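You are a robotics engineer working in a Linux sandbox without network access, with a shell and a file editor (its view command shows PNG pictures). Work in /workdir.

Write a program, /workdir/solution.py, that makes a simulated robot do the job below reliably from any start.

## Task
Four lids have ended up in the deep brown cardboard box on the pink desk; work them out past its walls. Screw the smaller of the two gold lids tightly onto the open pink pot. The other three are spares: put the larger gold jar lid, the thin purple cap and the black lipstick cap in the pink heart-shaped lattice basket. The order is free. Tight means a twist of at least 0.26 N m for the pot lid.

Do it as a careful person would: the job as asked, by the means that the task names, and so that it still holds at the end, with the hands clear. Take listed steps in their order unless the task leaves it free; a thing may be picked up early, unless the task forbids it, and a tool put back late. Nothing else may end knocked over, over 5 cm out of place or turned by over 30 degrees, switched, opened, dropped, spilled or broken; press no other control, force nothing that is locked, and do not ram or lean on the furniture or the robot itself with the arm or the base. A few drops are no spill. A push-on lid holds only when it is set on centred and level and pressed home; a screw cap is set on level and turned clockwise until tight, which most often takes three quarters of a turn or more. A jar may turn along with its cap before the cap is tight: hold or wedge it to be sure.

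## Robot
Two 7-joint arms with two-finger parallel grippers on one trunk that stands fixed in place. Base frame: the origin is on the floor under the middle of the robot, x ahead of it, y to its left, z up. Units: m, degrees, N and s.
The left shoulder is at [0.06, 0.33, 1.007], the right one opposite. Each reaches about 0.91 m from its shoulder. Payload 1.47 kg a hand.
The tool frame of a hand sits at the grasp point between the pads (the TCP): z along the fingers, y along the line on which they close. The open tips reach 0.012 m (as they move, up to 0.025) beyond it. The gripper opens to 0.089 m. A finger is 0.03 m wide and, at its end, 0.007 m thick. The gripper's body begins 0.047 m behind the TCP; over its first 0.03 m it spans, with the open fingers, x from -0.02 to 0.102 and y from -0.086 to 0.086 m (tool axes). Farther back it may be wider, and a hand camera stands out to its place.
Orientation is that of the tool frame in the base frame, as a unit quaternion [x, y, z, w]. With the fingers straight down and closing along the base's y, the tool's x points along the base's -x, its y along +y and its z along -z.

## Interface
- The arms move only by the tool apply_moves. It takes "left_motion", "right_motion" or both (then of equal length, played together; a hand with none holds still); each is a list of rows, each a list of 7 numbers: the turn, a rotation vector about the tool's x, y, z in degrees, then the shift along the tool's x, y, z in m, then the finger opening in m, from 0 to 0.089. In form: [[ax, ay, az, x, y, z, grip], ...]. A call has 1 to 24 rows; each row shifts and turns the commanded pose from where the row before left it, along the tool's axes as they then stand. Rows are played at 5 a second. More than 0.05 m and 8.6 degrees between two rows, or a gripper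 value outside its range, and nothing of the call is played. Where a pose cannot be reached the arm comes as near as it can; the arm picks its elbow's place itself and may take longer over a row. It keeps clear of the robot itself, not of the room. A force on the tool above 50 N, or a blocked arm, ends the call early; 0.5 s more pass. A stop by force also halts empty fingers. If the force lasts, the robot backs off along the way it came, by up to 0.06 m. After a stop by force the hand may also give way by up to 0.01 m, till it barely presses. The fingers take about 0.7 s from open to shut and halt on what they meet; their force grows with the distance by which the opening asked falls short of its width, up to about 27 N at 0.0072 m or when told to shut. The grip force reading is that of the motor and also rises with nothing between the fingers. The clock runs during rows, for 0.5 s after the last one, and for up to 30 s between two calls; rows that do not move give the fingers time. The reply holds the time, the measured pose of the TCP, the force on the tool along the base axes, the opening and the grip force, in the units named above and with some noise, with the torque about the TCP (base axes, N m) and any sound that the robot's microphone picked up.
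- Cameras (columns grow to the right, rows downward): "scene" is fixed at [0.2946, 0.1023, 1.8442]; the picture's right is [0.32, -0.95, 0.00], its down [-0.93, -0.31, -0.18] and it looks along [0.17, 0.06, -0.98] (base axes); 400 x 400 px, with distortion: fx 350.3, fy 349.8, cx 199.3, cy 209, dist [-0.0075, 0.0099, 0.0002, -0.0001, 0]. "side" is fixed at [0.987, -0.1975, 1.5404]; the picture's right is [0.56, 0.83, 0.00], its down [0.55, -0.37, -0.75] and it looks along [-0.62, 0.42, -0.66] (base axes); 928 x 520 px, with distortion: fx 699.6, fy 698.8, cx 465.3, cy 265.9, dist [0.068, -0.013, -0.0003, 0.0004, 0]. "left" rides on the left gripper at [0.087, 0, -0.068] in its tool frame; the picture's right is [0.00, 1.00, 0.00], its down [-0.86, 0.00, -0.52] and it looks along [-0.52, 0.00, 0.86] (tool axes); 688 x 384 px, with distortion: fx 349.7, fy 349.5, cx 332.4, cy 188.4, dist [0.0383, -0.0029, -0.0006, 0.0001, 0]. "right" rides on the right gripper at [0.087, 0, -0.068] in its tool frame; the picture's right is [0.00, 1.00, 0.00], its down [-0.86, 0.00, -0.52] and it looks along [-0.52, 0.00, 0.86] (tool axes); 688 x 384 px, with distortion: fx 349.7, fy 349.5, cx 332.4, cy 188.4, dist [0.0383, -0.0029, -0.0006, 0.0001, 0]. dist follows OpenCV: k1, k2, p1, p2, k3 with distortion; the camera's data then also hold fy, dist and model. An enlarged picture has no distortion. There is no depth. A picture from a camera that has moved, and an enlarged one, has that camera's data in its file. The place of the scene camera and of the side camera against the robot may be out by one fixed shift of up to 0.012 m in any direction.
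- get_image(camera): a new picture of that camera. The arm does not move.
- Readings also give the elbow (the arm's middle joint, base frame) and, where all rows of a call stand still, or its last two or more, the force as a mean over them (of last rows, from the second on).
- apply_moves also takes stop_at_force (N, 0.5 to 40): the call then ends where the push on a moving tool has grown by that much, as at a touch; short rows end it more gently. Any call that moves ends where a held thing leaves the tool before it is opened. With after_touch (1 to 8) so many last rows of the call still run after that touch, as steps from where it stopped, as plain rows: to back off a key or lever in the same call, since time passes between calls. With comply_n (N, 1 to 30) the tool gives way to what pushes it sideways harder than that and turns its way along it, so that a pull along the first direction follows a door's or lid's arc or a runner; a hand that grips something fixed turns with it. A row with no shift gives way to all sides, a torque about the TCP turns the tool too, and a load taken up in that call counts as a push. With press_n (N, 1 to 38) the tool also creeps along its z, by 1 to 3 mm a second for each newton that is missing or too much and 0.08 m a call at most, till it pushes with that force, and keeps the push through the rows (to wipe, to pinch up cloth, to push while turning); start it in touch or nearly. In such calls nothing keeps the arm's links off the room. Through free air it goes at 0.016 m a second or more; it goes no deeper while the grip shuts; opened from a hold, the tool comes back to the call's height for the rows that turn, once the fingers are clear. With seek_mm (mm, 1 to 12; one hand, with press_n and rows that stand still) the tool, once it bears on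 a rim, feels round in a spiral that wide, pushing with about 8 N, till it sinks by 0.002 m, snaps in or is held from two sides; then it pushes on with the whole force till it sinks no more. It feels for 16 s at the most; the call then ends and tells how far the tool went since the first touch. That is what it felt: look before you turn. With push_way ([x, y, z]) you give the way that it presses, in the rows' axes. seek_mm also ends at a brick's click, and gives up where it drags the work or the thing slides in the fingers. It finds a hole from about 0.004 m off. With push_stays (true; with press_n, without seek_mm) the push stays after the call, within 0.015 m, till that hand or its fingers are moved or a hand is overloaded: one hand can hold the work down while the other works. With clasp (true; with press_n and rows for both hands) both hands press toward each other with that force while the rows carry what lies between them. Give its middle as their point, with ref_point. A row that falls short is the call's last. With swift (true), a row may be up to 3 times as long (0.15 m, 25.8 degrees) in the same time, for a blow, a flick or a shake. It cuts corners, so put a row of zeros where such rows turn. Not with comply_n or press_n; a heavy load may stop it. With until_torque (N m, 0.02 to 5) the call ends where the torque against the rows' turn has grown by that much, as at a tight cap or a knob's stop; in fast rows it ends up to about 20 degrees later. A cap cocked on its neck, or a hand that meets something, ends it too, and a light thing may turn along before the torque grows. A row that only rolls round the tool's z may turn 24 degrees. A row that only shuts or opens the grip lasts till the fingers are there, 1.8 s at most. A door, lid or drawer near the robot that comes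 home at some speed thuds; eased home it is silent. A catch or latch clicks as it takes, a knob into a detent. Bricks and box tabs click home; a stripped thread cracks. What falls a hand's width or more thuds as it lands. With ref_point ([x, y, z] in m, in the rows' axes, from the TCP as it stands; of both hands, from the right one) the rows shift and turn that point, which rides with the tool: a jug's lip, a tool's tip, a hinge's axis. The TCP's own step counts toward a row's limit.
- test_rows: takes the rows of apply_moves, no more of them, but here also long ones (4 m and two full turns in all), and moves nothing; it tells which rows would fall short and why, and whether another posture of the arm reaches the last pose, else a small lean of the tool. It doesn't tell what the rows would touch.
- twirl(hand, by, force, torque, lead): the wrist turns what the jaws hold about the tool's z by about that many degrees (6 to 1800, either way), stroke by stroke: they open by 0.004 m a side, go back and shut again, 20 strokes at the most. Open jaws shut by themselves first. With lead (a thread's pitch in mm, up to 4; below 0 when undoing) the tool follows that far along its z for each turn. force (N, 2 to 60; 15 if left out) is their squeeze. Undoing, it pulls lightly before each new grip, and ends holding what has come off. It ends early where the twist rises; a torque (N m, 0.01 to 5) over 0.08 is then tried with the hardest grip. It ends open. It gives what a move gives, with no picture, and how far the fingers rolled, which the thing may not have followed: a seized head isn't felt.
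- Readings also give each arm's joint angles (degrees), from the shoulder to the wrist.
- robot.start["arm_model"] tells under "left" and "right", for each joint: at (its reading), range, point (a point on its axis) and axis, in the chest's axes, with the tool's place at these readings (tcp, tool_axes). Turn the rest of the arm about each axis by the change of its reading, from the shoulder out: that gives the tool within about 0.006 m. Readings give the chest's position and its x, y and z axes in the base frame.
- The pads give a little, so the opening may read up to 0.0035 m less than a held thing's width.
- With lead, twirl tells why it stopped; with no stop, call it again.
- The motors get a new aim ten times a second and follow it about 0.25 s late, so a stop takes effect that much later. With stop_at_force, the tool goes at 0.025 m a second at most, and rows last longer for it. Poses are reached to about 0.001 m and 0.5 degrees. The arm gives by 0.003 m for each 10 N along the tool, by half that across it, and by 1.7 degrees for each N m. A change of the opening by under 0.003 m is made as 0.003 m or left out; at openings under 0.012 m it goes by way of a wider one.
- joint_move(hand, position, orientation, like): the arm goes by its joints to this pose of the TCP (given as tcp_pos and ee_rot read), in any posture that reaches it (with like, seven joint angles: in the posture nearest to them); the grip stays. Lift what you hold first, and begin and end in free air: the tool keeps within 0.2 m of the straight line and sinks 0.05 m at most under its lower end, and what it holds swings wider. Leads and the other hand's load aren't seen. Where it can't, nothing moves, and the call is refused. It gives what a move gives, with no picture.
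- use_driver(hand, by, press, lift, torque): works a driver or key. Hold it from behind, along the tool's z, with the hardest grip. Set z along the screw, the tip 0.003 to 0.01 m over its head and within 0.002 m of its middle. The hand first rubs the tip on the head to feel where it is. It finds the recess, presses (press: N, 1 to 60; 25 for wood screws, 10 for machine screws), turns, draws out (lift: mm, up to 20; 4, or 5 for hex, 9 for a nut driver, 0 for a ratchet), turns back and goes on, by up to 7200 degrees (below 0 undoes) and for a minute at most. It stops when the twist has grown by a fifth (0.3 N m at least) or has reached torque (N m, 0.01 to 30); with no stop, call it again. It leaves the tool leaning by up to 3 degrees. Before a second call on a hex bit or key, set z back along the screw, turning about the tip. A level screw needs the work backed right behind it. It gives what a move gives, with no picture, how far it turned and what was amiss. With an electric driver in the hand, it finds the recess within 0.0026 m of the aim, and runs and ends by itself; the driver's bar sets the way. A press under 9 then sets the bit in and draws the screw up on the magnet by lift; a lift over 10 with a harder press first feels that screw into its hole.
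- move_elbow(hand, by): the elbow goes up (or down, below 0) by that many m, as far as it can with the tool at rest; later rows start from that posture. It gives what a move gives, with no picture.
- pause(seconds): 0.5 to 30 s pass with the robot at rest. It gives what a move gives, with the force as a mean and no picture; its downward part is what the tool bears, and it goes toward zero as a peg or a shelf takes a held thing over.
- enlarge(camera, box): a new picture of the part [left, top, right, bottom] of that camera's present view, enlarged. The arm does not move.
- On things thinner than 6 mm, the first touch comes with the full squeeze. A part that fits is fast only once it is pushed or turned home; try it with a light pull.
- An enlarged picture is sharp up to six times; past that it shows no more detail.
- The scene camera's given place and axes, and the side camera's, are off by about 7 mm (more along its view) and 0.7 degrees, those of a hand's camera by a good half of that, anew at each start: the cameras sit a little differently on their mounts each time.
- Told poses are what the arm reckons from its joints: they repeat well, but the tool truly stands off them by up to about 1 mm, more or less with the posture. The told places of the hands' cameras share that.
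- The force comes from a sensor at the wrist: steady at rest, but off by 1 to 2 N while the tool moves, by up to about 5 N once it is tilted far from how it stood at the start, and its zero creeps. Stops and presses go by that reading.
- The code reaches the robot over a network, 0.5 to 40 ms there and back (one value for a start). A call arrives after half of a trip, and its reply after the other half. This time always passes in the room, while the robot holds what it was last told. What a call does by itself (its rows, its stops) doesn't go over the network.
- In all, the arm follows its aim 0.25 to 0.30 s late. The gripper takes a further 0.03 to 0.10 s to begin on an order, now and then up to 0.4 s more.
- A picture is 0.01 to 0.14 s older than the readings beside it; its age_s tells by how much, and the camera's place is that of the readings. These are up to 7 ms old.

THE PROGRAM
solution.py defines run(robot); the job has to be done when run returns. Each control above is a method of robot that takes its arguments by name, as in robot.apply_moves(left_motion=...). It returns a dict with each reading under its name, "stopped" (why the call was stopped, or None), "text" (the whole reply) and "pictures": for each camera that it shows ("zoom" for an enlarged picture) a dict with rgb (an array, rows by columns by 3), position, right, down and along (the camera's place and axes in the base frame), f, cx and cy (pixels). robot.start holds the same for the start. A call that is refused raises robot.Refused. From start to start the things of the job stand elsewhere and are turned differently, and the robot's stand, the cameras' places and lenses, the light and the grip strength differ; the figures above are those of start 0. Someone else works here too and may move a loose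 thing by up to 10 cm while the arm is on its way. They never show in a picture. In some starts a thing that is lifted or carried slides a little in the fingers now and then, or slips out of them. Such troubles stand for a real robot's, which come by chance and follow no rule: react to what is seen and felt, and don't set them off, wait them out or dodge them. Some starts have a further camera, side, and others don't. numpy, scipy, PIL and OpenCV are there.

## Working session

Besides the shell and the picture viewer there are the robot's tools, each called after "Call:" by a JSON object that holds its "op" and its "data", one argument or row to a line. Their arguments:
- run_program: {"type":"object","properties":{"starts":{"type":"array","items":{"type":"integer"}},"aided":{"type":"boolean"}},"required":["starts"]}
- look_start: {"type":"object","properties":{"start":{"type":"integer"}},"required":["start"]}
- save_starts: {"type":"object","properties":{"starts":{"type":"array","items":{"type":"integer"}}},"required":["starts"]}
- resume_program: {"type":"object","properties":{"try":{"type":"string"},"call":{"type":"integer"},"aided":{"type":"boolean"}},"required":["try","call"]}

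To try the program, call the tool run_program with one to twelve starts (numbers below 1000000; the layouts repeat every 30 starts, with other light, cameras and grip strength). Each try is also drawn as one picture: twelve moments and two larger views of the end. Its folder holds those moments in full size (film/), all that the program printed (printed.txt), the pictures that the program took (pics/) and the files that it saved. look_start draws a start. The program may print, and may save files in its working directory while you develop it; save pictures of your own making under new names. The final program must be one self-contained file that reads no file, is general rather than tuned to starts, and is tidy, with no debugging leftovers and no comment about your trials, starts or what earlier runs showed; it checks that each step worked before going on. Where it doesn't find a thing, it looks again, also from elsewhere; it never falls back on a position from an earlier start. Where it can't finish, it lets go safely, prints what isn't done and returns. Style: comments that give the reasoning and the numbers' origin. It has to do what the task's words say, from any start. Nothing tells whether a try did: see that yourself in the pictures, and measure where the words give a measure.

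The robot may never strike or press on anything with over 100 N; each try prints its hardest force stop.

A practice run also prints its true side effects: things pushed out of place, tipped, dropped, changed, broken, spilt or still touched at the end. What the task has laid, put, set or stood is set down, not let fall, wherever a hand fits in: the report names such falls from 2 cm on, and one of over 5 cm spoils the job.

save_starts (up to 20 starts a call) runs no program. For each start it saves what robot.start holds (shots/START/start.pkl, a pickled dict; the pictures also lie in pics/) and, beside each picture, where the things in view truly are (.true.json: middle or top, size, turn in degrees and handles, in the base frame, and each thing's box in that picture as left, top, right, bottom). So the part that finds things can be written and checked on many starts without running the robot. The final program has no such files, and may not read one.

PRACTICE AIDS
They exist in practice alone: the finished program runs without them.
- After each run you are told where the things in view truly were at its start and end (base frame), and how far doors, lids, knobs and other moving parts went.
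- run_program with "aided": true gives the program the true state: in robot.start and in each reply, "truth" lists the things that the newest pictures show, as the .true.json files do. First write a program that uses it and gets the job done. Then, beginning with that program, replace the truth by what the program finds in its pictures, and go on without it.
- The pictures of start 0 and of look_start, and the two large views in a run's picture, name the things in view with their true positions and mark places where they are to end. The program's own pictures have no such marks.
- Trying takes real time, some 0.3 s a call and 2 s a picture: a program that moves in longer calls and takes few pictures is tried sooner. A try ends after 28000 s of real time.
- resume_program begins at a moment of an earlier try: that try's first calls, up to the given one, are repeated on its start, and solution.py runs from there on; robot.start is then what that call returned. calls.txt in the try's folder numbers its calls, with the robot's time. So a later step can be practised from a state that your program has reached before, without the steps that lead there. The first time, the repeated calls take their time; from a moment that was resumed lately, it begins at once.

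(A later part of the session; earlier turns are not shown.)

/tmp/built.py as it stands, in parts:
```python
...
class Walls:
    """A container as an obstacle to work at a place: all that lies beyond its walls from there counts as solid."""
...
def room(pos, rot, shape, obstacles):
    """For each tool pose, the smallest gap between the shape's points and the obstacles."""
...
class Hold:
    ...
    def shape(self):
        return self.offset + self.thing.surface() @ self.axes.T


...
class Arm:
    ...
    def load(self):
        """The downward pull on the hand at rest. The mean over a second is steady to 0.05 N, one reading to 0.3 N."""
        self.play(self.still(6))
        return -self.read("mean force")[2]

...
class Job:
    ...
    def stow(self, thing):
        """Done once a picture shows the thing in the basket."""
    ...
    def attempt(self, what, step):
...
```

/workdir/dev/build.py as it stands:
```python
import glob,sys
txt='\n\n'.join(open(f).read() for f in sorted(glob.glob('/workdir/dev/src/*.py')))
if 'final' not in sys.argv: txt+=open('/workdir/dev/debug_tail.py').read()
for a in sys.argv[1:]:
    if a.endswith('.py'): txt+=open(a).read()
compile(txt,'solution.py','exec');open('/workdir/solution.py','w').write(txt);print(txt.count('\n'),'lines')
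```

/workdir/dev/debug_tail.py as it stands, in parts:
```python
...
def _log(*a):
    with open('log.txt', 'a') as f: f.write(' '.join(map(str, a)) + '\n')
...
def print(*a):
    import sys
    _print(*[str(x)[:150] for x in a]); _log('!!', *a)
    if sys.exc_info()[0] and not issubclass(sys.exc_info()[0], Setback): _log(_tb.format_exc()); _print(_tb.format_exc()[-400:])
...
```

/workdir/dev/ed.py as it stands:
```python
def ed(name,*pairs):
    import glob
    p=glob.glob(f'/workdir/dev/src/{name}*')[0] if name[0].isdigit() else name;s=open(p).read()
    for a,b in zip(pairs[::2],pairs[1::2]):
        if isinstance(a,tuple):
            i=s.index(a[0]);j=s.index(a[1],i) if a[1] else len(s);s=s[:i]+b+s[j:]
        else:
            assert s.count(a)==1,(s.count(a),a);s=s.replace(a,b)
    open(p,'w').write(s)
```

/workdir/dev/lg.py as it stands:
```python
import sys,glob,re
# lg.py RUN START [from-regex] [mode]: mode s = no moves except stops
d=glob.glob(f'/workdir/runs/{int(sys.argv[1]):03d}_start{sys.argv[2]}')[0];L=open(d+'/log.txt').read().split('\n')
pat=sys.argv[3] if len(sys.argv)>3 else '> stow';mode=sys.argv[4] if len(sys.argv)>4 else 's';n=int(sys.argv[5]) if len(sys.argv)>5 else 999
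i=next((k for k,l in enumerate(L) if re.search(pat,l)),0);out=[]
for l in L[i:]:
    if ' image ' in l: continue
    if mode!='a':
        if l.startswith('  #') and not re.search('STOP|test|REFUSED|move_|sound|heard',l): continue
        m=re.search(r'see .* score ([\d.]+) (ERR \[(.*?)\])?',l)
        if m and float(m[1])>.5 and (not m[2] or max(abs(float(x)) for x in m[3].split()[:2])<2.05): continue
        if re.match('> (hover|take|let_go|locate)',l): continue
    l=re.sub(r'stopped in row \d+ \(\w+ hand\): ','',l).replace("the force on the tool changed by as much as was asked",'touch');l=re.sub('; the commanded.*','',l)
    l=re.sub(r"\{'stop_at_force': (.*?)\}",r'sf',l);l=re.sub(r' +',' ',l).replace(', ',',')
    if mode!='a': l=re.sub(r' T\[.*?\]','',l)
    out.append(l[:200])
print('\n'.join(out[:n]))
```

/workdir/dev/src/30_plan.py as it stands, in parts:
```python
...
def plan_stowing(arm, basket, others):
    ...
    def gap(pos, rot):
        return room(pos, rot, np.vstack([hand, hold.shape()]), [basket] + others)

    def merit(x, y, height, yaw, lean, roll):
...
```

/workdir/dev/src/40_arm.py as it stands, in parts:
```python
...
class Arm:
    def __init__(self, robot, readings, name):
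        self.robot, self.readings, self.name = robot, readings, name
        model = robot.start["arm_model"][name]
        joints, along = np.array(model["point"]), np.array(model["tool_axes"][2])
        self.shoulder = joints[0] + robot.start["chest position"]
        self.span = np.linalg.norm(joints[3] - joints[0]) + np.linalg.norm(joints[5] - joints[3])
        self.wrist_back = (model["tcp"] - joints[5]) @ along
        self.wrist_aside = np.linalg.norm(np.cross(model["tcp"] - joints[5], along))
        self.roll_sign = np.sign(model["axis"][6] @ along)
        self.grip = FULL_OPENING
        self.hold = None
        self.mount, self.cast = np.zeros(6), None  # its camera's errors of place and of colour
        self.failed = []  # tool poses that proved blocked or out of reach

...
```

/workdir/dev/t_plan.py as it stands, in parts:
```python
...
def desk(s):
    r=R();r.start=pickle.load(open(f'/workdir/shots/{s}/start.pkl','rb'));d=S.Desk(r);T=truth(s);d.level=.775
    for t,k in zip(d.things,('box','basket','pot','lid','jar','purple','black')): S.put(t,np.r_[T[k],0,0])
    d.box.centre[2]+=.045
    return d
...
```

Call:
{"op": "run_program", "data": {
  "starts": [6,29,3,8,12,19],
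  "aided": true
}}

```text
start 6: the program ran to its end; ended at 485 s after 276 calls; force stops 0; side effects: none; picture: runs/036_start6/film.png
truly, at the start (base frame, m): rose balm pot middle [0.413, -0.103, 0.797], turned -87.0 degrees; jar lid middle [0.595, -0.03, 0.786], turned -90.0 degrees; lattice basket top [0.663, 0.287, 0.779], turned -90.0 degrees; lipstick cap middle [0.535, -0.08, 0.8], turned -90.0 degrees; marker cap middle [0.525, -0.02, 0.808], turned -90.0 degrees; finger ring middle [0.477, 0.182, 0.798], turned -84.0 degrees; finger ring middle [0.479, 0.152, 0.798], turned -79.0 degrees; gold hair clip middle [0.395, 0.132, 0.78], turned -2.0 degrees; finger ring middle [0.477, 0.213, 0.798], turned -93.0 degrees; pot lid middle [0.6, -0.14, 0.786], turned -90.0 degrees; finger ring middle [0.477, 0.244, 0.798], turned -94.0 degrees; open mailing box middle [0.57, -0.08, 0.82], turned -90.0 degrees; finger ring middle [0.475, 0.271, 0.798], turned -78.0 degrees; finger ring middle [0.518, 0.184, 0.798], turned -81.0 degrees; finger ring middle [0.522, 0.157, 0.798], turned -82.0 degrees; finger ring middle [0.519, 0.214, 0.798], turned -80.0 degrees
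truly, at the end (base frame, m): rose balm pot middle [0.413, -0.102, 0.797], turned -87.0 degrees; jar lid middle [0.663, 0.301, 0.786], turned 65.0 degrees; lattice basket top [0.664, 0.288, 0.779], turned -90.0 degrees; lipstick cap middle [0.671, 0.305, 0.804], turned -105.0 degrees; marker cap middle [0.655, 0.25, 0.808], turned 68.0 degrees; finger ring middle [0.471, 0.302, 0.798], turned -88.0 degrees; finger ring middle [0.475, 0.271, 0.798], turned -78.0 degrees; finger ring middle [0.477, 0.244, 0.798], turned -94.0 degrees; finger ring middle [0.513, 0.305, 0.798], turned -86.0 degrees; finger ring middle [0.477, 0.213, 0.798], turned -93.0 degrees; finger ring middle [0.512, 0.272, 0.798], turned -92.0 degrees; finger ring middle [0.513, 0.247, 0.798], turned -79.0 degrees; pot lid middle [0.413, -0.102, 0.819], turned -166.0 degrees; finger ring middle [0.477, 0.182, 0.798], turned -84.0 degrees
truly, parts that move: pink desk upper left drawer slides from 0 (shut) to 220 (open) mm: 0 at the start, 0 to 0 on the way, 0 at the end; card terminal ok key slides from 0 (shut) to 3 (open) mm: -0 at the start, -0 to -0 on the way, -0 at the end; calculator seven key slides from 0 (shut) to 3 (open) mm: -0 at the start, -0 to -0 on the way, -0 at the end; calculator clear key slides from 0 (shut) to 3 (open) mm: -0 at the start, -0 to -0 on the way, -0 at the end; calculator one key slides from 0 (shut) to 3 (open) mm: -0 at the start, -0 to -0 on the way, -0 at the end; calculator four key slides from 0 (shut) to 3 (open) mm: -0 at the start, -0 to -0 on the way, -0 at the end; calculator zero key slides from 0 (shut) to 3 (open) mm: -0 at the start, -0 to -0 on the way, -0 at the end; calculator two key slides from 0 (shut) to 3 (open) mm: -0 at the start, -0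 to -0 on the way, -0 at the end
put the lipstick cap in the basket: the lipstick cap slipped out of the fingers
put the lipstick cap in the basket: the lipstick cap slipped out of the fingers
put the lipstick cap in the basket: the lipstick cap slipped out of the fingers
put the lipstick cap in the basket: the lipstick cap slipped out of the fingers
the pot lid is screwed on with a twist of 0.00 N m

start 29: the program ran to its end; ended at 413 s after 240 calls; force stops 0; side effects: none; picture: runs/036_start29/film.png
truly, at the start (base frame, m): rose balm pot middle [0.354, 0.15, 0.797], turned 154.0 degrees; jar lid middle [0.545, 0.07, 0.786], turned -90.0 degrees; lattice basket top [0.613, 0.387, 0.779], turned -90.0 degrees; lipstick cap middle [0.485, 0.02, 0.8], turned -90.0 degrees; marker cap middle [0.475, 0.08, 0.808], turned -90.0 degrees; finger ring middle [0.427, 0.313, 0.798], turned -93.0 degrees; finger ring middle [0.427, 0.344, 0.798], turned -94.0 degrees; finger ring middle [0.425, 0.371, 0.798], turned -78.0 degrees; finger ring middle [0.427, 0.282, 0.798], turned -84.0 degrees; finger ring middle [0.464, 0.347, 0.798], turned -79.0 degrees; finger ring middle [0.421, 0.402, 0.798], turned -88.0 degrees; finger ring middle [0.469, 0.314, 0.798], turned -80.0 degrees; finger ring middle [0.429, 0.251, 0.798], turned -79.0 degrees; finger ring middle [0.462, 0.372, 0.798], turned -92.0 degrees; finger ring middle [0.468, 0.284, 0.798], turned -81.0 degrees; ring tray middle [0.446, 0.329, 0.791], turned -87.0 degrees
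truly, at the end (base frame, m): rose balm pot middle [0.353, 0.15, 0.797], turned 154.0 degrees; jar lid middle [0.614, 0.405, 0.786], turned 64.0 degrees; lattice basket top [0.613, 0.387, 0.779], turned -90.0 degrees; lipstick cap middle [0.592, 0.427, 0.814], turned -140.0 degrees; marker cap middle [0.603, 0.354, 0.808], turned 76.0 degrees; finger ring middle [0.427, 0.344, 0.798], turned -94.0 degrees; finger ring middle [0.427, 0.313, 0.798], turned -93.0 degrees; finger ring middle [0.425, 0.371, 0.798], turned -78.0 degrees; finger ring middle [0.427, 0.282, 0.798], turned -84.0 degrees; finger ring middle [0.421, 0.402, 0.798], turned -88.0 degrees; pot lid middle [0.353, 0.15, 0.819], turned -23.0 degrees; finger ring middle [0.429, 0.251, 0.798], turned -79.0 degrees; finger ring middle [0.464, 0.347, 0.798], turned -79.0 degrees; finger ring middle [0.462, 0.372, 0.798], turned -92.0 degrees; finger ring middle [0.469, 0.314, 0.798], turned -80.0 degrees; finger ring middle [0.468, 0.284, 0.798], turned -81.0 degrees
truly, parts that move: pink desk upper left drawer slides from 0 (shut) to 220 (open) mm: 0 at the start, 0 to 0 on the way, 0 at the end; card terminal ok key slides from 0 (shut) to 3 (open) mm: -0 at the start, -0 to -0 on the way, -0 at the end; calculator seven key slides from 0 (shut) to 3 (open) mm: -0 at the start, -0 to -0 on the way, -0 at the end; calculator clear key slides from 0 (shut) to 3 (open) mm: -0 at the start, -0 to -0 on the way, -0 at the end; calculator one key slides from 0 (shut) to 3 (open) mm: -0 at the start, -0 to -0 on the way, -0 at the end; calculator four key slides from 0 (shut) to 3 (open) mm: -0 at the start, -0 to -0 on the way, -0 at the end; calculator zero key slides from 0 (shut) to 3 (open) mm: -0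 at the start, -0 to -0 on the way, -0 at the end; calculator two key slides from 0 (shut) to 3 (open) mm: -0 at the start, -0 to -0 on the way, -0 at the end
put the lipstick cap in the basket: the lipstick cap slipped out of the fingers
put the lipstick cap in the basket: the lipstick cap slipped out of the fingers
put the lipstick cap in the basket: the lipstick cap slipped out of the fingers
the pot lid is screwed on with a twist of 0.00 N m

start 3: the program ran to its end; ended at 600 s after 335 calls; force stops 0; side effects: none; picture: runs/036_start3/film.png
truly, at the start (base frame, m): rose balm pot middle [0.367, 0.03, 0.797], turned -108.0 degrees; jar lid middle [0.545, 0.07, 0.786], turned -90.0 degrees; lattice basket top [0.613, 0.387, 0.779], turned -90.0 degrees; lipstick cap middle [0.485, 0.02, 0.8], turned -90.0 degrees; marker cap middle [0.475, 0.08, 0.808], turned -90.0 degrees; finger ring middle [0.429, 0.251, 0.798], turned -79.0 degrees; finger ring middle [0.427, 0.282, 0.798], turned -84.0 degrees; finger ring middle [0.427, 0.313, 0.798], turned -93.0 degrees; finger ring middle [0.468, 0.284, 0.798], turned -81.0 degrees; finger ring middle [0.472, 0.257, 0.798], turned -82.0 degrees; finger ring middle [0.427, 0.344, 0.798], turned -94.0 degrees; finger ring middle [0.469, 0.314, 0.798], turned -80.0 degrees; finger ring middle [0.425, 0.371, 0.798], turned -78.0 degrees; finger ring middle [0.464, 0.347, 0.798], turned -79.0 degrees; gold hair clip middle [0.345, 0.232, 0.78], turned -2.0 degrees; ring tray middle [0.446, 0.329, 0.791], turned -87.0 degrees
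truly, at the end (base frame, m): rose balm pot middle [0.368, 0.031, 0.797], turned -108.0 degrees; jar lid middle [0.61, 0.399, 0.786], turned 59.0 degrees; lattice basket top [0.61, 0.389, 0.779], turned -90.0 degrees; lipstick cap middle [0.611, 0.426, 0.804], turned -97.0 degrees; marker cap middle [0.61, 0.383, 0.801], turned 167.0 degrees; finger ring middle [0.427, 0.344, 0.798], turned -94.0 degrees; finger ring middle [0.427, 0.313, 0.798], turned -93.0 degrees; finger ring middle [0.425, 0.371, 0.798], turned -78.0 degrees; finger ring middle [0.427, 0.282, 0.798], turned -84.0 degrees; finger ring middle [0.421, 0.402, 0.798], turned -88.0 degrees; finger ring middle [0.429, 0.251, 0.798], turned -79.0 degrees; finger ring middle [0.464, 0.347, 0.798], turned -79.0 degrees; finger ring middle [0.462, 0.372, 0.798], turned -92.0 degrees; finger ring middle [0.469, 0.314, 0.798], turned -80.0 degrees; finger ring middle [0.468, 0.284, 0.798], turned -81.0 degrees; ring tray middle [0.446, 0.329, 0.791], turned -87.0 degrees
truly, parts that move: card terminal ok key slides from 0 (shut) to 3 (open) mm: -0 at the start, -0 to -0 on the way, -0 at the end; calculator seven key slides from 0 (shut) to 3 (open) mm: -0 at the start, -0 to -0 on the way, -0 at the end; calculator clear key slides from 0 (shut) to 3 (open) mm: -0 at the start, -0 to -0 on the way, -0 at the end; calculator one key slides from 0 (shut) to 3 (open) mm: -0 at the start, -0 to -0 on the way, -0 at the end; calculator four key slides from 0 (shut) to 3 (open) mm: -0 at the start, -0 to -0 on the way, -0 at the end; calculator zero key slides from 0 (shut) to 3 (open) mm: -0 at the start, -0 to -0 on the way, -0 at the end; calculator two key slides from 0 (shut) to 3 (open) mm: -0 at the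 start, -0 to -0 on the way, -0 at the end; calculator five key slides from 0 (shut) to 3 (open) mm: -0 at the start, -0 to -0 on the way, -0 at the end
put the purple cap in the basket: the purple cap slipped out of the fingers
put the purple cap in the basket: the purple cap did not go down into the basket
put the purple cap in the basket: the purple cap slipped out of the fingers
put the lipstick cap in the basket: the lipstick cap slipped out of the fingers
put the lipstick cap in the basket: the lipstick cap slipped out of the fingers
put the lipstick cap in the basket: the lipstick cap slipped out of the fingers
the pot lid is screwed on with a twist of 0.00 N m

start 8: the program ran to its end; ended at 481 s after 332 calls; force stops 0; side effects: none; picture: runs/036_start8/film.png
truly, at the start (base frame, m): rose balm pot middle [0.445, -0.074, 0.797], turned -56.0 degrees; jar lid middle [0.645, -0.03, 0.786], turned -90.0 degrees; lattice basket top [0.713, 0.287, 0.779], turned -90.0 degrees; lipstick cap middle [0.585, -0.08, 0.8], turned -90.0 degrees; marker cap middle [0.575, -0.02, 0.808], turned -90.0 degrees; gold hair clip middle [0.445, 0.132, 0.78], turned -2.0 degrees; finger ring middle [0.529, 0.151, 0.798], turned -79.0 degrees; finger ring middle [0.527, 0.182, 0.798], turned -84.0 degrees; finger ring middle [0.527, 0.213, 0.798], turned -93.0 degrees; finger ring middle [0.527, 0.244, 0.798], turned -94.0 degrees; finger ring middle [0.525, 0.271, 0.798], turned -78.0 degrees; finger ring middle [0.568, 0.184, 0.798], turned -81.0 degrees; finger ring middle [0.572, 0.157, 0.798], turned -82.0 degrees; finger ring middle [0.569, 0.214, 0.798], turned -80.0 degrees; finger ring middle [0.521, 0.301, 0.798], turned -88.0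 degrees; ring tray middle [0.546, 0.229, 0.791], turned -87.0 degrees
truly, at the end (base frame, m): rose balm pot middle [0.445, -0.074, 0.797], turned -56.0 degrees; jar lid middle [0.714, 0.302, 0.786], turned 62.0 degrees; lattice basket top [0.712, 0.287, 0.779], turned -90.0 degrees; lipstick cap middle [0.557, 0.181, 0.812], turned -95.0 degrees; marker cap middle [0.705, 0.252, 0.808], turned -176.0 degrees; finger ring middle [0.521, 0.301, 0.798], turned -88.0 degrees; finger ring middle [0.525, 0.271, 0.798], turned -78.0 degrees; finger ring middle [0.527, 0.244, 0.798], turned -94.0 degrees
truly, parts that move: calculator seven key slides from 0 (shut) to 3 (open) mm: -0 at the start, -0 to -0 on the way, -0 at the end; calculator clear key slides from 0 (shut) to 3 (open) mm: -0 at the start, -0 to -0 on the way, -0 at the end; calculator one key slides from 0 (shut) to 3 (open) mm: -0 at the start, -0 to -0 on the way, -0 at the end; calculator four key slides from 0 (shut) to 3 (open) mm: -0 at the start, -0 to -0 on the way, -0 at the end; calculator zero key slides from 0 (shut) to 3 (open) mm: -0 at the start, -0 to -0 on the way, -0 at the end; calculator two key slides from 0 (shut) to 3 (open) mm: -0 at the start, -0 to -0 on the way, -0 at the end; calculator five key slides from 0 (shut) to 3 (open) mm: -0 at the start, -0 to -0 on the way, -0 at the end; calculator eight key slides from 0 (shut) to 3 (open) mm: -0 at the start, -0 to -0 on the way, -0 at the end
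put the purple cap in the basket: the purple cap slipped out of the fingers
put the lipstick cap in the basket: the lipstick cap slipped out of the fingers
put the lipstick cap in the basket: the lipstick cap slipped out of the fingers
put the lipstick cap in the basket: the lipstick cap is not to be seen on the desk
the pot lid is screwed on with a twist of 0.00 N m
put the lipstick cap in the basket: the lipstick cap is not to be seen on the desk
NOT DONE: put the lipstick cap in the basket

start 12: the program ran to its end; ended at 469 s after 276 calls; force stops 0; side effects: none; picture: runs/036_start12/film.png
truly, at the start (base frame, m): rose balm pot middle [0.426, -0.037, 0.797], turned 2.0 degrees; jar lid middle [0.595, 0.07, 0.786], turned -90.0 degrees; lattice basket top [0.663, 0.387, 0.779], turned -90.0 degrees; lipstick cap middle [0.535, 0.02, 0.8], turned -90.0 degrees; marker cap middle [0.525, 0.08, 0.808], turned -90.0 degrees; gold hair clip middle [0.395, 0.232, 0.78], turned -2.0 degrees; finger ring middle [0.479, 0.251, 0.798], turned -79.0 degrees; finger ring middle [0.477, 0.282, 0.798], turned -84.0 degrees; finger ring middle [0.477, 0.313, 0.798], turned -93.0 degrees; finger ring middle [0.522, 0.257, 0.798], turned -82.0 degrees; finger ring middle [0.518, 0.284, 0.798], turned -81.0 degrees; finger ring middle [0.477, 0.344, 0.798], turned -94.0 degrees; finger ring middle [0.519, 0.314, 0.798], turned -80.0 degrees; ring tray middle [0.496, 0.329, 0.791], turned -87.0 degrees; finger ring middle [0.475, 0.371, 0.798], turned -78.0 degrees; finger ring middle [0.514, 0.347, 0.798], turned -79.0 degrees
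truly, at the end (base frame, m): rose balm pot middle [0.427, -0.036, 0.797], turned 2.0 degrees; jar lid middle [0.652, 0.398, 0.786], turned 60.0 degrees; lattice basket top [0.651, 0.389, 0.779], turned -87.0 degrees; lipstick cap middle [0.646, 0.425, 0.803], turned 39.0 degrees; marker cap middle [0.636, 0.343, 0.808], turned -163.0 degrees; finger ring middle [0.477, 0.344, 0.798], turned -94.0 degrees; finger ring middle [0.477, 0.313, 0.798], turned -93.0 degrees; finger ring middle [0.475, 0.371, 0.798], turned -78.0 degrees; finger ring middle [0.477, 0.282, 0.798], turned -84.0 degrees; finger ring middle [0.471, 0.402, 0.798], turned -88.0 degrees; finger ring middle [0.479, 0.251, 0.798], turned -79.0 degrees; gold hair clip middle [0.395, 0.232, 0.78], turned -2.0 degrees; finger ring middle [0.514, 0.347, 0.798], turned -79.0 degrees; finger ring middle [0.512, 0.372, 0.798], turned -92.0 degrees; finger ring middle [0.519, 0.314, 0.798], turned -80.0 degrees; finger ring middle [0.518, 0.284, 0.798], turned -81.0 degrees
truly, parts that move: card terminal ok key slides from 0 (shut) to 3 (open) mm: -0 at the start, -0 to -0 on the way, -0 at the end; calculator seven key slides from 0 (shut) to 3 (open) mm: -0 at the start, -0 to -0 on the way, -0 at the end; calculator clear key slides from 0 (shut) to 3 (open) mm: -0 at the start, -0 to -0 on the way, -0 at the end; calculator one key slides from 0 (shut) to 3 (open) mm: -0 at the start, -0 to -0 on the way, -0 at the end; calculator four key slides from 0 (shut) to 3 (open) mm: -0 at the start, -0 to -0 on the way, -0 at the end; calculator zero key slides from 0 (shut) to 3 (open) mm: -0 at the start, -0 to -0 on the way, -0 at the end; calculator two key slides from 0 (shut) to 3 (open) mm: -0 at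 the start, -0 to -0 on the way, -0 at the end; calculator five key slides from 0 (shut) to 3 (open) mm: -0 at the start, -0 to -0 on the way, -0 at the end
put the jar lid in the basket: the jar lid slipped out of the fingers
put the purple cap in the basket: the purple cap slipped out of the fingers
put the purple cap in the basket: the purple cap slipped out of the fingers
put the lipstick cap in the basket: the lipstick cap slipped out of the fingers
put the lipstick cap in the basket: the lipstick cap slipped out of the fingers
the pot lid is screwed on with a twist of 0.00 N m

start 19: the program ran to its end; ended at 496 s after 332 calls; force stops 0; side effects: none; picture: runs/036_start19/film.png
truly, at the start (base frame, m): rose balm pot middle [0.443, 0.133, 0.797], turned 143.0 degrees; jar lid middle [0.645, 0.07, 0.786], turned -90.0 degrees; lattice basket top [0.713, 0.387, 0.779], turned -90.0 degrees; lipstick cap middle [0.585, 0.02, 0.8], turned -90.0 degrees; marker cap middle [0.575, 0.08, 0.808], turned -90.0 degrees; gold hair clip middle [0.445, 0.232, 0.78], turned -2.0 degrees; finger ring middle [0.529, 0.252, 0.798], turned -79.0 degrees; finger ring middle [0.527, 0.282, 0.798], turned -84.0 degrees; finger ring middle [0.527, 0.313, 0.798], turned -93.0 degrees; open mailing box middle [0.62, 0.02, 0.82], turned -90.0 degrees; finger ring middle [0.527, 0.344, 0.798], turned -94.0 degrees; finger ring middle [0.572, 0.257, 0.798], turned -82.0 degrees; finger ring middle [0.568, 0.284, 0.798], turned -81.0 degrees
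truly, at the end (base frame, m): rose balm pot middle [0.444, 0.132, 0.797], turned 143.0 degrees; jar lid middle [0.712, 0.404, 0.786], turned 64.0 degrees; lattice basket top [0.712, 0.389, 0.779], turned -89.0 degrees; lipstick cap middle [0.546, 0.274, 0.81], turned -110.0 degrees; marker cap middle [0.736, 0.387, 0.801], turned 169.0 degrees; pot lid middle [0.444, 0.132, 0.819], turned -33.0 degrees; gold hair clip middle [0.445, 0.232, 0.78], turned -2.0 degrees; finger ring middle [0.527, 0.344, 0.798], turned -94.0 degrees; finger ring middle [0.527, 0.313, 0.798], turned -93.0 degrees; finger ring middle [0.525, 0.371, 0.798], turned -78.0 degrees; finger ring middle [0.527, 0.282, 0.798], turned -84.0 degrees; finger ring middle [0.521, 0.402, 0.798], turned -88.0 degrees; finger ring middle [0.522, 0.255, 0.798], turned -82.0 degrees
truly, parts that move: card terminal ok key slides from 0 (shut) to 3 (open) mm: -0 at the start, -0 to -0 on the way, -0 at the end; calculator seven key slides from 0 (shut) to 3 (open) mm: -0 at the start, -0 to -0 on the way, -0 at the end; calculator clear key slides from 0 (shut) to 3 (open) mm: -0 at the start, -0 to -0 on the way, -0 at the end; calculator one key slides from 0 (shut) to 3 (open) mm: -0 at the start, -0 to -0 on the way, -0 at the end; calculator four key slides from 0 (shut) to 3 (open) mm: -0 at the start, -0 to -0 on the way, -0 at the end; calculator zero key slides from 0 (shut) to 3 (open) mm: -0 at the start, -0 to -0 on the way, -0 at the end; calculator two key slides from 0 (shut) to 3 (open) mm: -0 at the start, -0 to -0 on the way, -0 at the end; calculator five key slides from 0 (shut) to 3 (open) mm: -0 at the start, -0 to -0 on the way, -0 at the end
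put the purple cap in the basket: the purple cap slipped out of the fingers
put the lipstick cap in the basket: the lipstick cap slipped out of the fingers
put the lipstick cap in the basket: the lipstick cap is not to be seen on the desk
the pot lid is screwed on with a twist of 0.00 N m
put the lipstick cap in the basket: the lipstick cap is not to be seen on the desk
NOT DONE: put the lipstick cap in the basket
```

```bash
cd /workdir; for s in 8 19; do grep -A3 "DROP lip" runs/036_start$s/log.txt | grep -v '^!!\|make_safe' | cut -c1-200; grep -B6 "DROP lip" runs/036_start$s/log.txt | grep "plan_stow\|apply" | cut -c1-120; done; python3 dev/lg.py 036 6 DROP s 30; python3 dev/lg.py 036 3 "DROP purple" s 40
```

```text
> DROP lipstick cap 7 25
  #144 t234.1 apply l n16  p[0.6351, 0.0357, 0.961] a[237.   1.   2.] F[0.8, 0.9, 0.0] T[-0.14, 0.12, 0.0] w0.0 g20.2 J7 71.2 e[0.22 0.17 1.2 ] H[-27.8  -1.3 130. ]/0/3  ['heard: thud']
--
> DROP lipstick cap 5 12
  #158 t260.6 apply l n14  p[0.6773, 0.197, 0.9784] a[315.   0.   0.] F[0.3, 0.5, 0.2] T[-0.08, 0.05, 0.01] w0.0 g20.0 J7 130.5 e[0.25 0.2  1.2 ] H[ 71.3 -96.1 134.6]/89/0  ['heard: thud']
  #140 t225.8 apply l n8 {'stop_at_force': 3.0} p[0.5858, -0.0804, 0.8307] a[175.  -0.  -0.] F[0.3, 0.1, 0.1] T[-0.03, 0
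  #141 t227.4 apply l n3  p[0.5858, -0.0804, 0.8307] a[175.  -0.  -0.] F[0.6, 0.2, 0.1] T[-0.03, 0.08, 0.0] w0.0216 g25.
  #142 t228.9 apply l n5  p[0.5863, -0.0798, 0.9151] a[175.  -0.  -0.] F[0.7, 0.2, -0.2] T[-0.05, 0.12, 0.0] w0.0216 g25
    plan_stowing [0.7269 0.2507 0.8316] [353.  -6.   0.] room 0.0030 w0.0 None
  #154 t253.2 apply l n8 {'stop_at_force': 3.0} p[0.6253, 0.0083, 0.8316] a[270.   0.  -0.] F[0.3, 0.4, 0.1] T[-0.07, 0.
  #155 t254.8 apply l n3  p[0.6254, 0.0083, 0.8317] a[270.   0.   0.] F[0.3, 0.3, 0.0] T[-0.06, 0.05, 0.0] w0.0212 g25.0
  #156 t256.3 apply l n5  p[0.6255, 0.0087, 0.9151] a[270.   0.  -0.] F[0.6, 0.5, -0.4] T[-0.08, 0.08, 0.01] w0.0212 g24
    plan_stowing [0.7114 0.3228 0.8487] [346.   0.  -0.] room 0.0030 w0.0 None
> DROP lipstick cap 17 26
  #163 t283.4 apply l n24  p[0.6712, 0.2672, 0.9886] a[309.  -1.  -1.] F[0.5, -0.5, 0.1] T[0.07, 0.05, -0.03] w0.0 g22.6 J7 123.8 e[0.24 0.26 1.23] H[ 84.9 -91.1 147.6]/101/1  ['heard: thud']
  #164 t284.3 apply l n2  p[0.6712, 0.2672, 0.9886] a[309.  -1.  -1.] F[0.5, -0.3, 0.0] T[0.03, 0.06, -0.03] w0.0 g22.6 J7 123.8 e[0.24 0.26 1.23] H[ 84.9 -91.1 147.6]/101/1  
  #159 t273.6 apply l n8 {'stop_at_force': 3.0} p[0.585, 0.0189, 0.8316] a[167.  -0.   0.] F[0.0, -0.2, 0.0] T[0.02, -0.
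  #160 t275.2 apply l n3  p[0.5851, 0.0188, 0.8317] a[167.  -0.   0.] F[0.2, -0.3, 0.5] T[0.02, 0.02, -0.03] w0.0212 g27
  #161 t276.7 apply l n5  p[0.585, 0.0188, 0.9148] a[167.  -0.   0.] F[-0.2, -0.1, 0.0] T[0.0, -0.04, -0.02] w0.0212 g27
    plan_stowing [0.7016 0.3492 0.8319] [355.   0.  -1.] room 0.0030 w0.0 None
> DROP lipstick cap 3 21
 #130 t209.5 apply l n12 p[0.561,0.0051,0.952] a[230. 0. -0.] F[0.0,0.2,-0.5] w0.0 g22.5 J7 67.9 e[0.17 0.17 1.23] H[-42.9 38.1 130.4]/90/0 ['heard: thud']
!! put the lipstick cap in the basket: the lipstick cap slipped out of the fingers
> make_safe 
> stow lipstick cap
 see pot [ 0.4123 -0.1039 0.7967 0. 0. ] score 0.00 ERR [-0.7 -0.9 -0.3] tilt 0 yaw -87.0
 see pot None score 0.00 
 see pot [ 0.4183 -0.2287 0.7967 0. 0. ] score 0.25 ERR [ 5.3 -125.7 -0.3] tilt 0 yaw -87.0
> pick left lipstick cap 
 plan_grasp [ 0.5667 -0.0752 0.8067] [102. 0. 0.] room 0.0117 w0.022 [-0. -0. 0.]
 plan_grasp [ 0.5667 -0.0752 0.8067] [102. 0. 0.] room 0.0117 w0.022 [-0. -0. 0.]
 #143 t231.5 apply l n12 sf p[0.5672,-0.0755,0.8025] a[102. 0. 0.] F[0.0,0.2,0.3] w0.046 g0.0 J7 -52.4 e[0.21 0.13 1.16] STOP touch
 level +0.0006 -> 0.7753
 plan_stowing [0.6584 0.3231 0.8355] [353. 13. -7.] room 0.0030 w0.0 None
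> DROP lipstick cap 13 34
 #148 t238.0 apply l n22 p[0.5759,-0.0322,0.9459] a[130. -1. 1.] F[-0.4,0.1,-0.4] w0.0 g20.3 J7 -27.4 e[0.2 0.16 1.21] H[ 3.5 10.7 140.4]/90/89 STOP the held thing left the tool
!! put the lipstick cap in the basket: the lipstick cap slipped out of the fingers
> make_safe 
> stow lipstick cap
> pick left lipstick cap 
 plan_grasp [ 0.5573 -0.0462 0.8073] [107. -0. 0.] room 0.0033 w0.022 [-0. -0. 0.]
 plan_grasp [ 0.5659 -0.0178 0.8073] [107. -0. 0.] room 0.0120 w0.022 [ 0.0158 0.0048 -0. ]
> slide left lipstick cap 
 plan_grasp [ 0.5659 -0.0178 0.8073] [107. -0. 0.] room 0.0120 w0.022 [ 0.0158 0.0048 -0. ]
 plan_roll [ 0.5497 -0.0214 0.8265] [197. -0. -13.] room 0.0120 w0.0 [ 0.0316 0.0096 -0. ]
 #158 t261.8 apply l n12 sf p[0.5503,-0.0232,0.8248] a[197. -0. -13.] F[0.2,0.3,0.0] w0.0 g22.8 J7 41.2 e[0.2 0.11 1.16] STOP touch
 plan_grasp [ 0.5665 -0.0276 0.8073] [105. -0. 0.] room 0.0120 w0.022 [-0. -0. 0.]
 plan_grasp [ 0.5665 -0.0276 0.8073] [105. -0. 0.] room 0.0120 w0.022 [-0. -0. 0.]
 #171 t287.8 apply l n11 sf p[0.5669,-0.0274,0.8023] a[105. -0. 0.] F[-0.2,0.6,0.3] w0.0456 g0.0 J7 -54.1 e[0.21 0.14 1.19] STOP touch
 level -0.0002 -> 0.7751
> DROP purple cap 5 23
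!! put the purple cap in the basket: the purple cap slipped out of the fingers
> make_safe 
> stow purple cap
 see purple cap [ 0.5004 -0.006 0.786 81.375 90. ] score 0.89 ERR [-1.6 -3. -1. ] tilt 90 yaw 167.0
 see pot [0.3644 0.0294 0.796 0. 0. ] score 0.71 ERR [-2.6 -0.6 -1. ] tilt 0 yaw -108.0
 see lipstick cap [0.4836 0.0201 0.799 0. 0. ] score 0.49 ERR [-1.4 0.1 -1. ] tilt 0 yaw -90.0
> pick left purple cap 
 plan_grasp [ 0.5037 -0.0052 0.8024] [167. 2. 0.] room 0.0066 w0.059 [-0. 0. 0.]
 plan_grasp [ 0.5037 -0.0052 0.8024] [167. 2. 0.] room 0.0066 w0.059 [-0. 0. 0.]
 #119 t182.5 apply l n12 sf p[0.5031,-0.0052,0.7968] a[167. 2. -0.] F[-0.2,0.0,0.1] w0.072 g0.0 J7 10.0 e[0.16 0.16 1.23] STOP touch
 level +0.0005 -> 0.7746
 plan_stowing [0.5894 0.325 0.8107] [344. 12. 12.] room 0.0030 w0.0 None
 see basket [0.6095 0.3881 0.7746 0.875 0. ] score 0.40 ERR [ -1.5 -0.9 -61.4] tilt 0 yaw -89.0
 #128 t200.3 apply l n8 sf p[0.5896,0.3251,0.8812] a[344. 12. 12.] F[-0.1,0.0,0.9] w0.0588 g20.7 J7 148.4 e[0.22 0.16 1.2 ] H[-0.3 1.1 -0.3]/102/78 STOP touch
 plan_stowing [0.6299 0.4538 0.8118] [343. -14. -12.] room 0.0030 w0.0 None
 see basket [0.6095 0.3863 0.7746 0.625 0. ] score 0.38 ERR [ -1.5 -2.7 -61.4] tilt 0 yaw -89.0
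 #133 t211.1 apply l n8 sf p[0.6298,0.452,0.8798] a[343. -14. -12.] F[-0.4,0.4,1.0] w0.0588 g21.2 J7 115.1 e[0.26 0.28 1.22] H[-0.1 0.5 0.2]/78/78 STOP touch
 plan_stowing [0.6093 0.45 0.813 ] [353. -4. -12.] room 0.0030 w0.0 None
 see basket [ 0.6087 0.3861 0.7746 -0.125 0. ] score 0.34 ERR [ -2.3 -2.9 -61.4] tilt 0 yaw -89.0
 #138 t220.5 apply l n8 sf p[0.6081,0.45,0.8806] a[353. -4. -12.] F[-0.3,0.6,0.4] w0.0588 g20.8 J7 128.8 e[0.26 0.27 1.22] H[ 0.2 -0. -0.1]/78/78 STOP touch
!! put the purple cap in the basket: the purple cap did not go down into the basket
> make_safe 
> put_back left
 #143 t235.9 apply l n13 sf p[0.5045,-0.0042,0.8035] a[167. 3. -0.] F[-0.4,0.2,0.9] w0.0588 g20.8 J7 11.0 e[0.16 0.17 1.24] H[ 0.9 -0.5 -0.1]/90/90 STOP touch
> stow purple cap
> pick left purple cap 
 plan_grasp [ 0.5034 -0.0035 0.8031] [166. 3. 0.] room 0.0081 w0.059 [-0. 0. 0.]
 plan_grasp [ 0.5034 -0.0035 0.8031] [166. 3. 0.] room 0.0081 w0.059 [-0. 0. 0.]
 see purple cap [ 0.4964 -0.0041 0.7866 82.0225 90. ] score 0.95 ERR [-2.6 -1.1 -0.4] tilt 90 yaw 167.0
 #155 t257.7 apply l n11 sf p[0.502,-0.006,0.7972] a[166. 3. -0.] F[-0.2,0.4,1.0] w0.072 g0.3 J7 10.0 e[0.17 0.17 1.24] STOP touch
 level +0.0002 -> 0.7748
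 plan_stowing [0.6158 0.3814 0.8241] [351. -9. -10.] room 0.0031 w0.0 None
 #160 t265.8 apply l n24 p[0.5527,0.1674,0.9601] a[249. -4. 6.] F[-0.1,-0.1,0.3] w0.0 g17.3 J7 77.7 e[0.13 0.28 1.29] H[-102.8 51.1 171.1]/90/85 STOP the held thing left the tool
!! put the purple cap in the basket: the purple cap slipped out of the fingers
> make_safe 
> stow purple cap
 see lipstick cap [ 0.4791 0.0204 0.7898 112.375 90. ] score 0.21 ERR [ -5.9 0.4 -10.2] tilt 0 yaw -90.0
> pick left purple cap 
 plan_grasp [0.5679 0.0302 0.8035] [161. 4. 0.] room 0.0000 w0.059 [-0. 0. 0.]
```

```bash
cd /workdir; python3 - <<'E'
import sys;sys.path.insert(0,'dev')
from ed import ed
ed('30','''        return room(pos, rot, np.vstack([hand, hold.shape()]), [basket] + others)
''','''        return np.minimum(room(pos, rot, hand, [basket] + others),
                          room(pos, rot, hold.shape(), [Walls(basket, basket.centre)] + others))
''')
E
sed -n 128,136p runs/035_start6/calls.txt | cut -c1-150; cat > /tmp/res.py <<'E'

_full0 = _run
def _run(robot):
    import pickle
    _log('start keys', list(robot.start), list(robot.start.get('pictures', {})))
    if 'arm_model' not in robot.start:
        robot.start['arm_model'] = _ARM
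    robot.start['pictures'] = {c: robot.get_image(camera=c)['pictures'][c] for c in ('scene',)}
    job = Job(robot); job.attempt('survey', job.begin)
    job.attempt('cap', lambda: job.stow(job.desk.caps[1]))
E
python3 - <<'E'
import pickle
s=pickle.load(open('/workdir/shots/6/start.pkl','rb'))
open('/tmp/res.py','a').write('_ARM = '+repr(s['arm_model'])+'\n');print(str(s['arm_model'])[:200])
E
python3 dev/build.py /tmp/res.py
```

```text
128 204.6 s apply_moves
129 205.4 s test_rows
130 209.2 s apply_moves
131 210.9 s apply_moves
132 210.9 s test_rows
133 214.2 s apply_moves
134 214.3 s get_image
135 214.4 s test_rows
136 215.9 s apply_moves
{'left': {'at': [64.69, -26.44, -24.25, 105.29, -10.6, 98.9, -138.91], 'range': [[-175.0, 175.0], [-116.0, 118.0], [-175.0, 175.0], [-3.0, 181.0], [-175.0, 175.0], [-95.0, 178.0], [-175.0, 175.0]], 'p
1927 lines
```

Call:
{"op": "resume_program", "data": {
  "try": "035_start6",
  "call": 131,
  "aided": true
}}

```text
start 6: the program ran to its end; ended at 272 s after 52 calls; force stops 4, the hardest at 56 N; side effects: open mailing box was pushed out of place; picture: runs/037_start6/film.png
truly, at the start (base frame, m): rose balm pot middle [0.413, -0.103, 0.797], turned -87.0 degrees; jar lid middle [0.595, -0.03, 0.786], turned -90.0 degrees; lattice basket top [0.663, 0.287, 0.779], turned -90.0 degrees; lipstick cap middle [0.535, -0.08, 0.8], turned -90.0 degrees; marker cap middle [0.525, -0.02, 0.808], turned -90.0 degrees; finger ring middle [0.477, 0.182, 0.798], turned -84.0 degrees; finger ring middle [0.479, 0.152, 0.798], turned -79.0 degrees; gold hair clip middle [0.395, 0.132, 0.78], turned -2.0 degrees; finger ring middle [0.477, 0.213, 0.798], turned -93.0 degrees; pot lid middle [0.6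, -0.14, 0.786], turned -90.0 degrees; finger ring middle [0.477, 0.244, 0.798], turned -94.0 degrees; open mailing box middle [0.57, -0.08, 0.82], turned -90.0 degrees; finger ring middle [0.475, 0.271, 0.798], turned -78.0 degrees; finger ring middle [0.518, 0.184, 0.798], turned -81.0 degrees; finger ring middle [0.522, 0.157, 0.798], turned -82.0 degrees; finger ring middle [0.519, 0.214, 0.798], turned -80.0 degrees
truly, at the end (base frame, m): rose balm pot middle [0.413, -0.103, 0.797], turned -87.0 degrees; jar lid middle [0.663, 0.3, 0.786], turned 60.0 degrees; lattice basket top [0.663, 0.287, 0.779], turned -90.0 degrees; lipstick cap middle [0.562, -0.127, 0.8], turned -158.0 degrees; marker cap middle [0.656, 0.25, 0.808], turned 65.0 degrees; pot lid middle [0.618, -0.312, 0.786], turned -104.0 degrees; finger ring middle [0.471, 0.302, 0.798], turned -88.0 degrees; finger ring middle [0.475, 0.271, 0.798], turned -78.0 degrees; open mailing box middle [0.599, -0.243, 0.82], turned -104.0 degrees; finger ring middle [0.477, 0.244, 0.798], turned -94.0 degrees; finger ring middle [0.513, 0.305, 0.798], turned -86.0 degrees; finger ring middle [0.477, 0.213, 0.798], turned -93.0 degrees; finger ring middle [0.512, 0.272, 0.798], turned -92.0 degrees; finger ring middle [0.513, 0.247, 0.798], turned -79.0 degrees; finger ring middle [0.477, 0.182, 0.798], turned -84.0 degrees
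truly, parts that move: pink desk upper left drawer slides from 0 (shut) to 220 (open) mm: 0 at the start, 0 to 0 on the way, 0 at the end; card terminal ok key slides from 0 (shut) to 3 (open) mm: -0 at the start, -0 to -0 on the way, -0 at the end; calculator clear key slides from 0 (shut) to 3 (open) mm: -0 at the start, -0 to -0 on the way, -0 at the end; calculator one key slides from 0 (shut) to 3 (open) mm: -0 at the start, -0 to -0 on the way, -0 at the end; calculator four key slides from 0 (shut) to 3 (open) mm: -0 at the start, -0 to -0 on the way, -0 at the end; calculator seven key slides from 0 (shut) to 3 (open) mm: -0 at the start, -0 to -0 on the way, -0 at the end; calculator zero key slides from 0 (shut) to 3 (open) mm: -0 at the start, -0 to -0 on the way, -0 at the end; calculator two key slides from 0 (shut) to 3 (open) mm: -0 at the start, -0 to -0 on the way, -0 at the end
survey: stopped in row 14 (left hand): the force on the tool passed its limit at 50 N (the readings are from after the stop); the commanded pose is no
survey: stopped in row 5 (left hand): the force on the tool passed its limit at 52 N (the readings are from after the stop); the commanded pose is now
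survey: stopped in row 3 (left hand): the force on the tool passed its limit at 56 N (the readings are from after the stop); the commanded pose is now
survey: stopped in row 4 (left hand): the force on the tool passed its limit at 53 N (the readings are from after the stop); the commanded pose is now
cap: the basket is not to be seen on the desk
```

```bash
cd /workdir; head -30 runs/037_start6/log.txt | cut -c1-220
```

```text
start keys ['stopped', 'text', 'time', 'left_tcp_pos', 'left_ee_rot', 'left_wrist_force', 'left_mean force', 'left_wrist_torque', 'left_gripper_width', 'left_gripper_force', 'left_joint angles', 'left_elbow', 'right_tcp_
  #1 image scene
> begin 
   see box [ 0.616 -0.475  0.644 90.     0.   ] score 0.39 ERR [  46. -395. -176.] tilt 0 yaw -90.0
  #3 t214.3 apply l n16  p[0.5523, -0.3151, 0.8578] a[134.  50.  11.] F[0.6, 0.5, 0.5] T[-0.01, 0.05, -0.08] w0.0888 g0.0 J7 -12.9 e[0.22 0.11 1.13]  STOP stopped in row 14 (left hand): the force on the tool passed its l
!! survey: stopped in row 14 (left hand): the force on the tool passed its limit at 50 N (the readings are from after the stop); the commanded pose is now the measured one
> make_safe 
> begin 
   see box [ 0.616 -0.475  0.644 90.     0.   ] score 0.39 ERR [  46. -395. -176.] tilt 0 yaw -90.0
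  #5 t216.1 apply l n5  p[0.5546, -0.3739, 0.868] a[125.  57.  -0.] F[0.3, 0.2, 1.6] T[0.03, 0.03, -0.03] w0.0888 g0.0 J7 -16.4 e[0.21 0.08 1.08]  STOP stopped in row 5 (left hand): the force on the tool passed its limit
!! survey: stopped in row 5 (left hand): the force on the tool passed its limit at 52 N (the readings are from after the stop); the commanded pose is now the measured one
> make_safe 
> begin 
   see box [ 0.616 -0.475  0.644 90.     0.   ] score 0.39 ERR [  46. -395. -176.] tilt 0 yaw -90.0
  #7 t217.4 apply l n3  p[0.5515, -0.3804, 0.8702] a[125.  59.   0.] F[-1.4, -0.3, -0.2] T[-0.05, -0.13, 0.1] w0.0888 g0.3 J7 -17.1 e[0.22 0.08 1.07]  STOP stopped in row 3 (left hand): the force on the tool passed its l
!! survey: stopped in row 3 (left hand): the force on the tool passed its limit at 56 N (the readings are from after the stop); the commanded pose is now the measured one
> make_safe 
> begin 
   see box [ 0.616 -0.475  0.644 90.     0.   ] score 0.39 ERR [  46. -395. -176.] tilt 0 yaw -90.0
  #9 t219.0 apply l n4  p[0.5559, -0.3789, 0.87] a[126.  59.   1.] F[-0.2, 0.9, 0.7] T[0.01, -0.01, -0.04] w0.0888 g0.0 J7 -16.1 e[0.22 0.08 1.07]  STOP stopped in row 4 (left hand): the force on the tool passed its limi
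!! survey: stopped in row 4 (left hand): the force on the tool passed its limit at 53 N (the readings are from after the stop); the commanded pose is now the measured one
> make_safe 
> stow  lipstick cap
> locate  left basket
  #11 t224.5 apply l n24  p[0.3328, 0.3417, 1.1666] a[180.   2.   2.] F[0.1, 0.4, -0.1] T[-0.07, 0.01, 0.0] w0.0888 g0.0 J7 16.8 e[-0.06  0.44  1.26]   
  #12 t225.3 apply l n1  p[0.3332, 0.3412, 1.1668] a[180.   2.   2.] F[0.0, 0.2, -0.2] T[-0.04, 0.0, 0.0] w0.0888 g0.0 J7 16.7 e[-0.05  0.44  1.26]   
  #13 t226.3 move_ r n0 {'by': 0.15} p[0.341, -0.3297, 1.1969] a[180.  -0.  -0.] F[-0.3, 0.2, 0.0] T[-0.03, -0.04, 0.0] w0.0888 g0.1 J7 13.1 e[-0.04 -0.41  1.28]   
  #15 t229.4 apply r n13  p[0.6973, -0.2319, 0.9012] a[188.  31.  -0.] F[-0.3, 0.4, -0.5] T[-0.04, -0.11, -0.04] w0.0888 g0.0 J7 -22.5 e[ 0.21 -0.25  1.25]   
  #16 image right
   see basket [ 0.854  -0.2564  0.599  87.875   0.    ] score 0.15 ERR [ 191.  -543.4 -180. ] tilt None yaw -90.0
```

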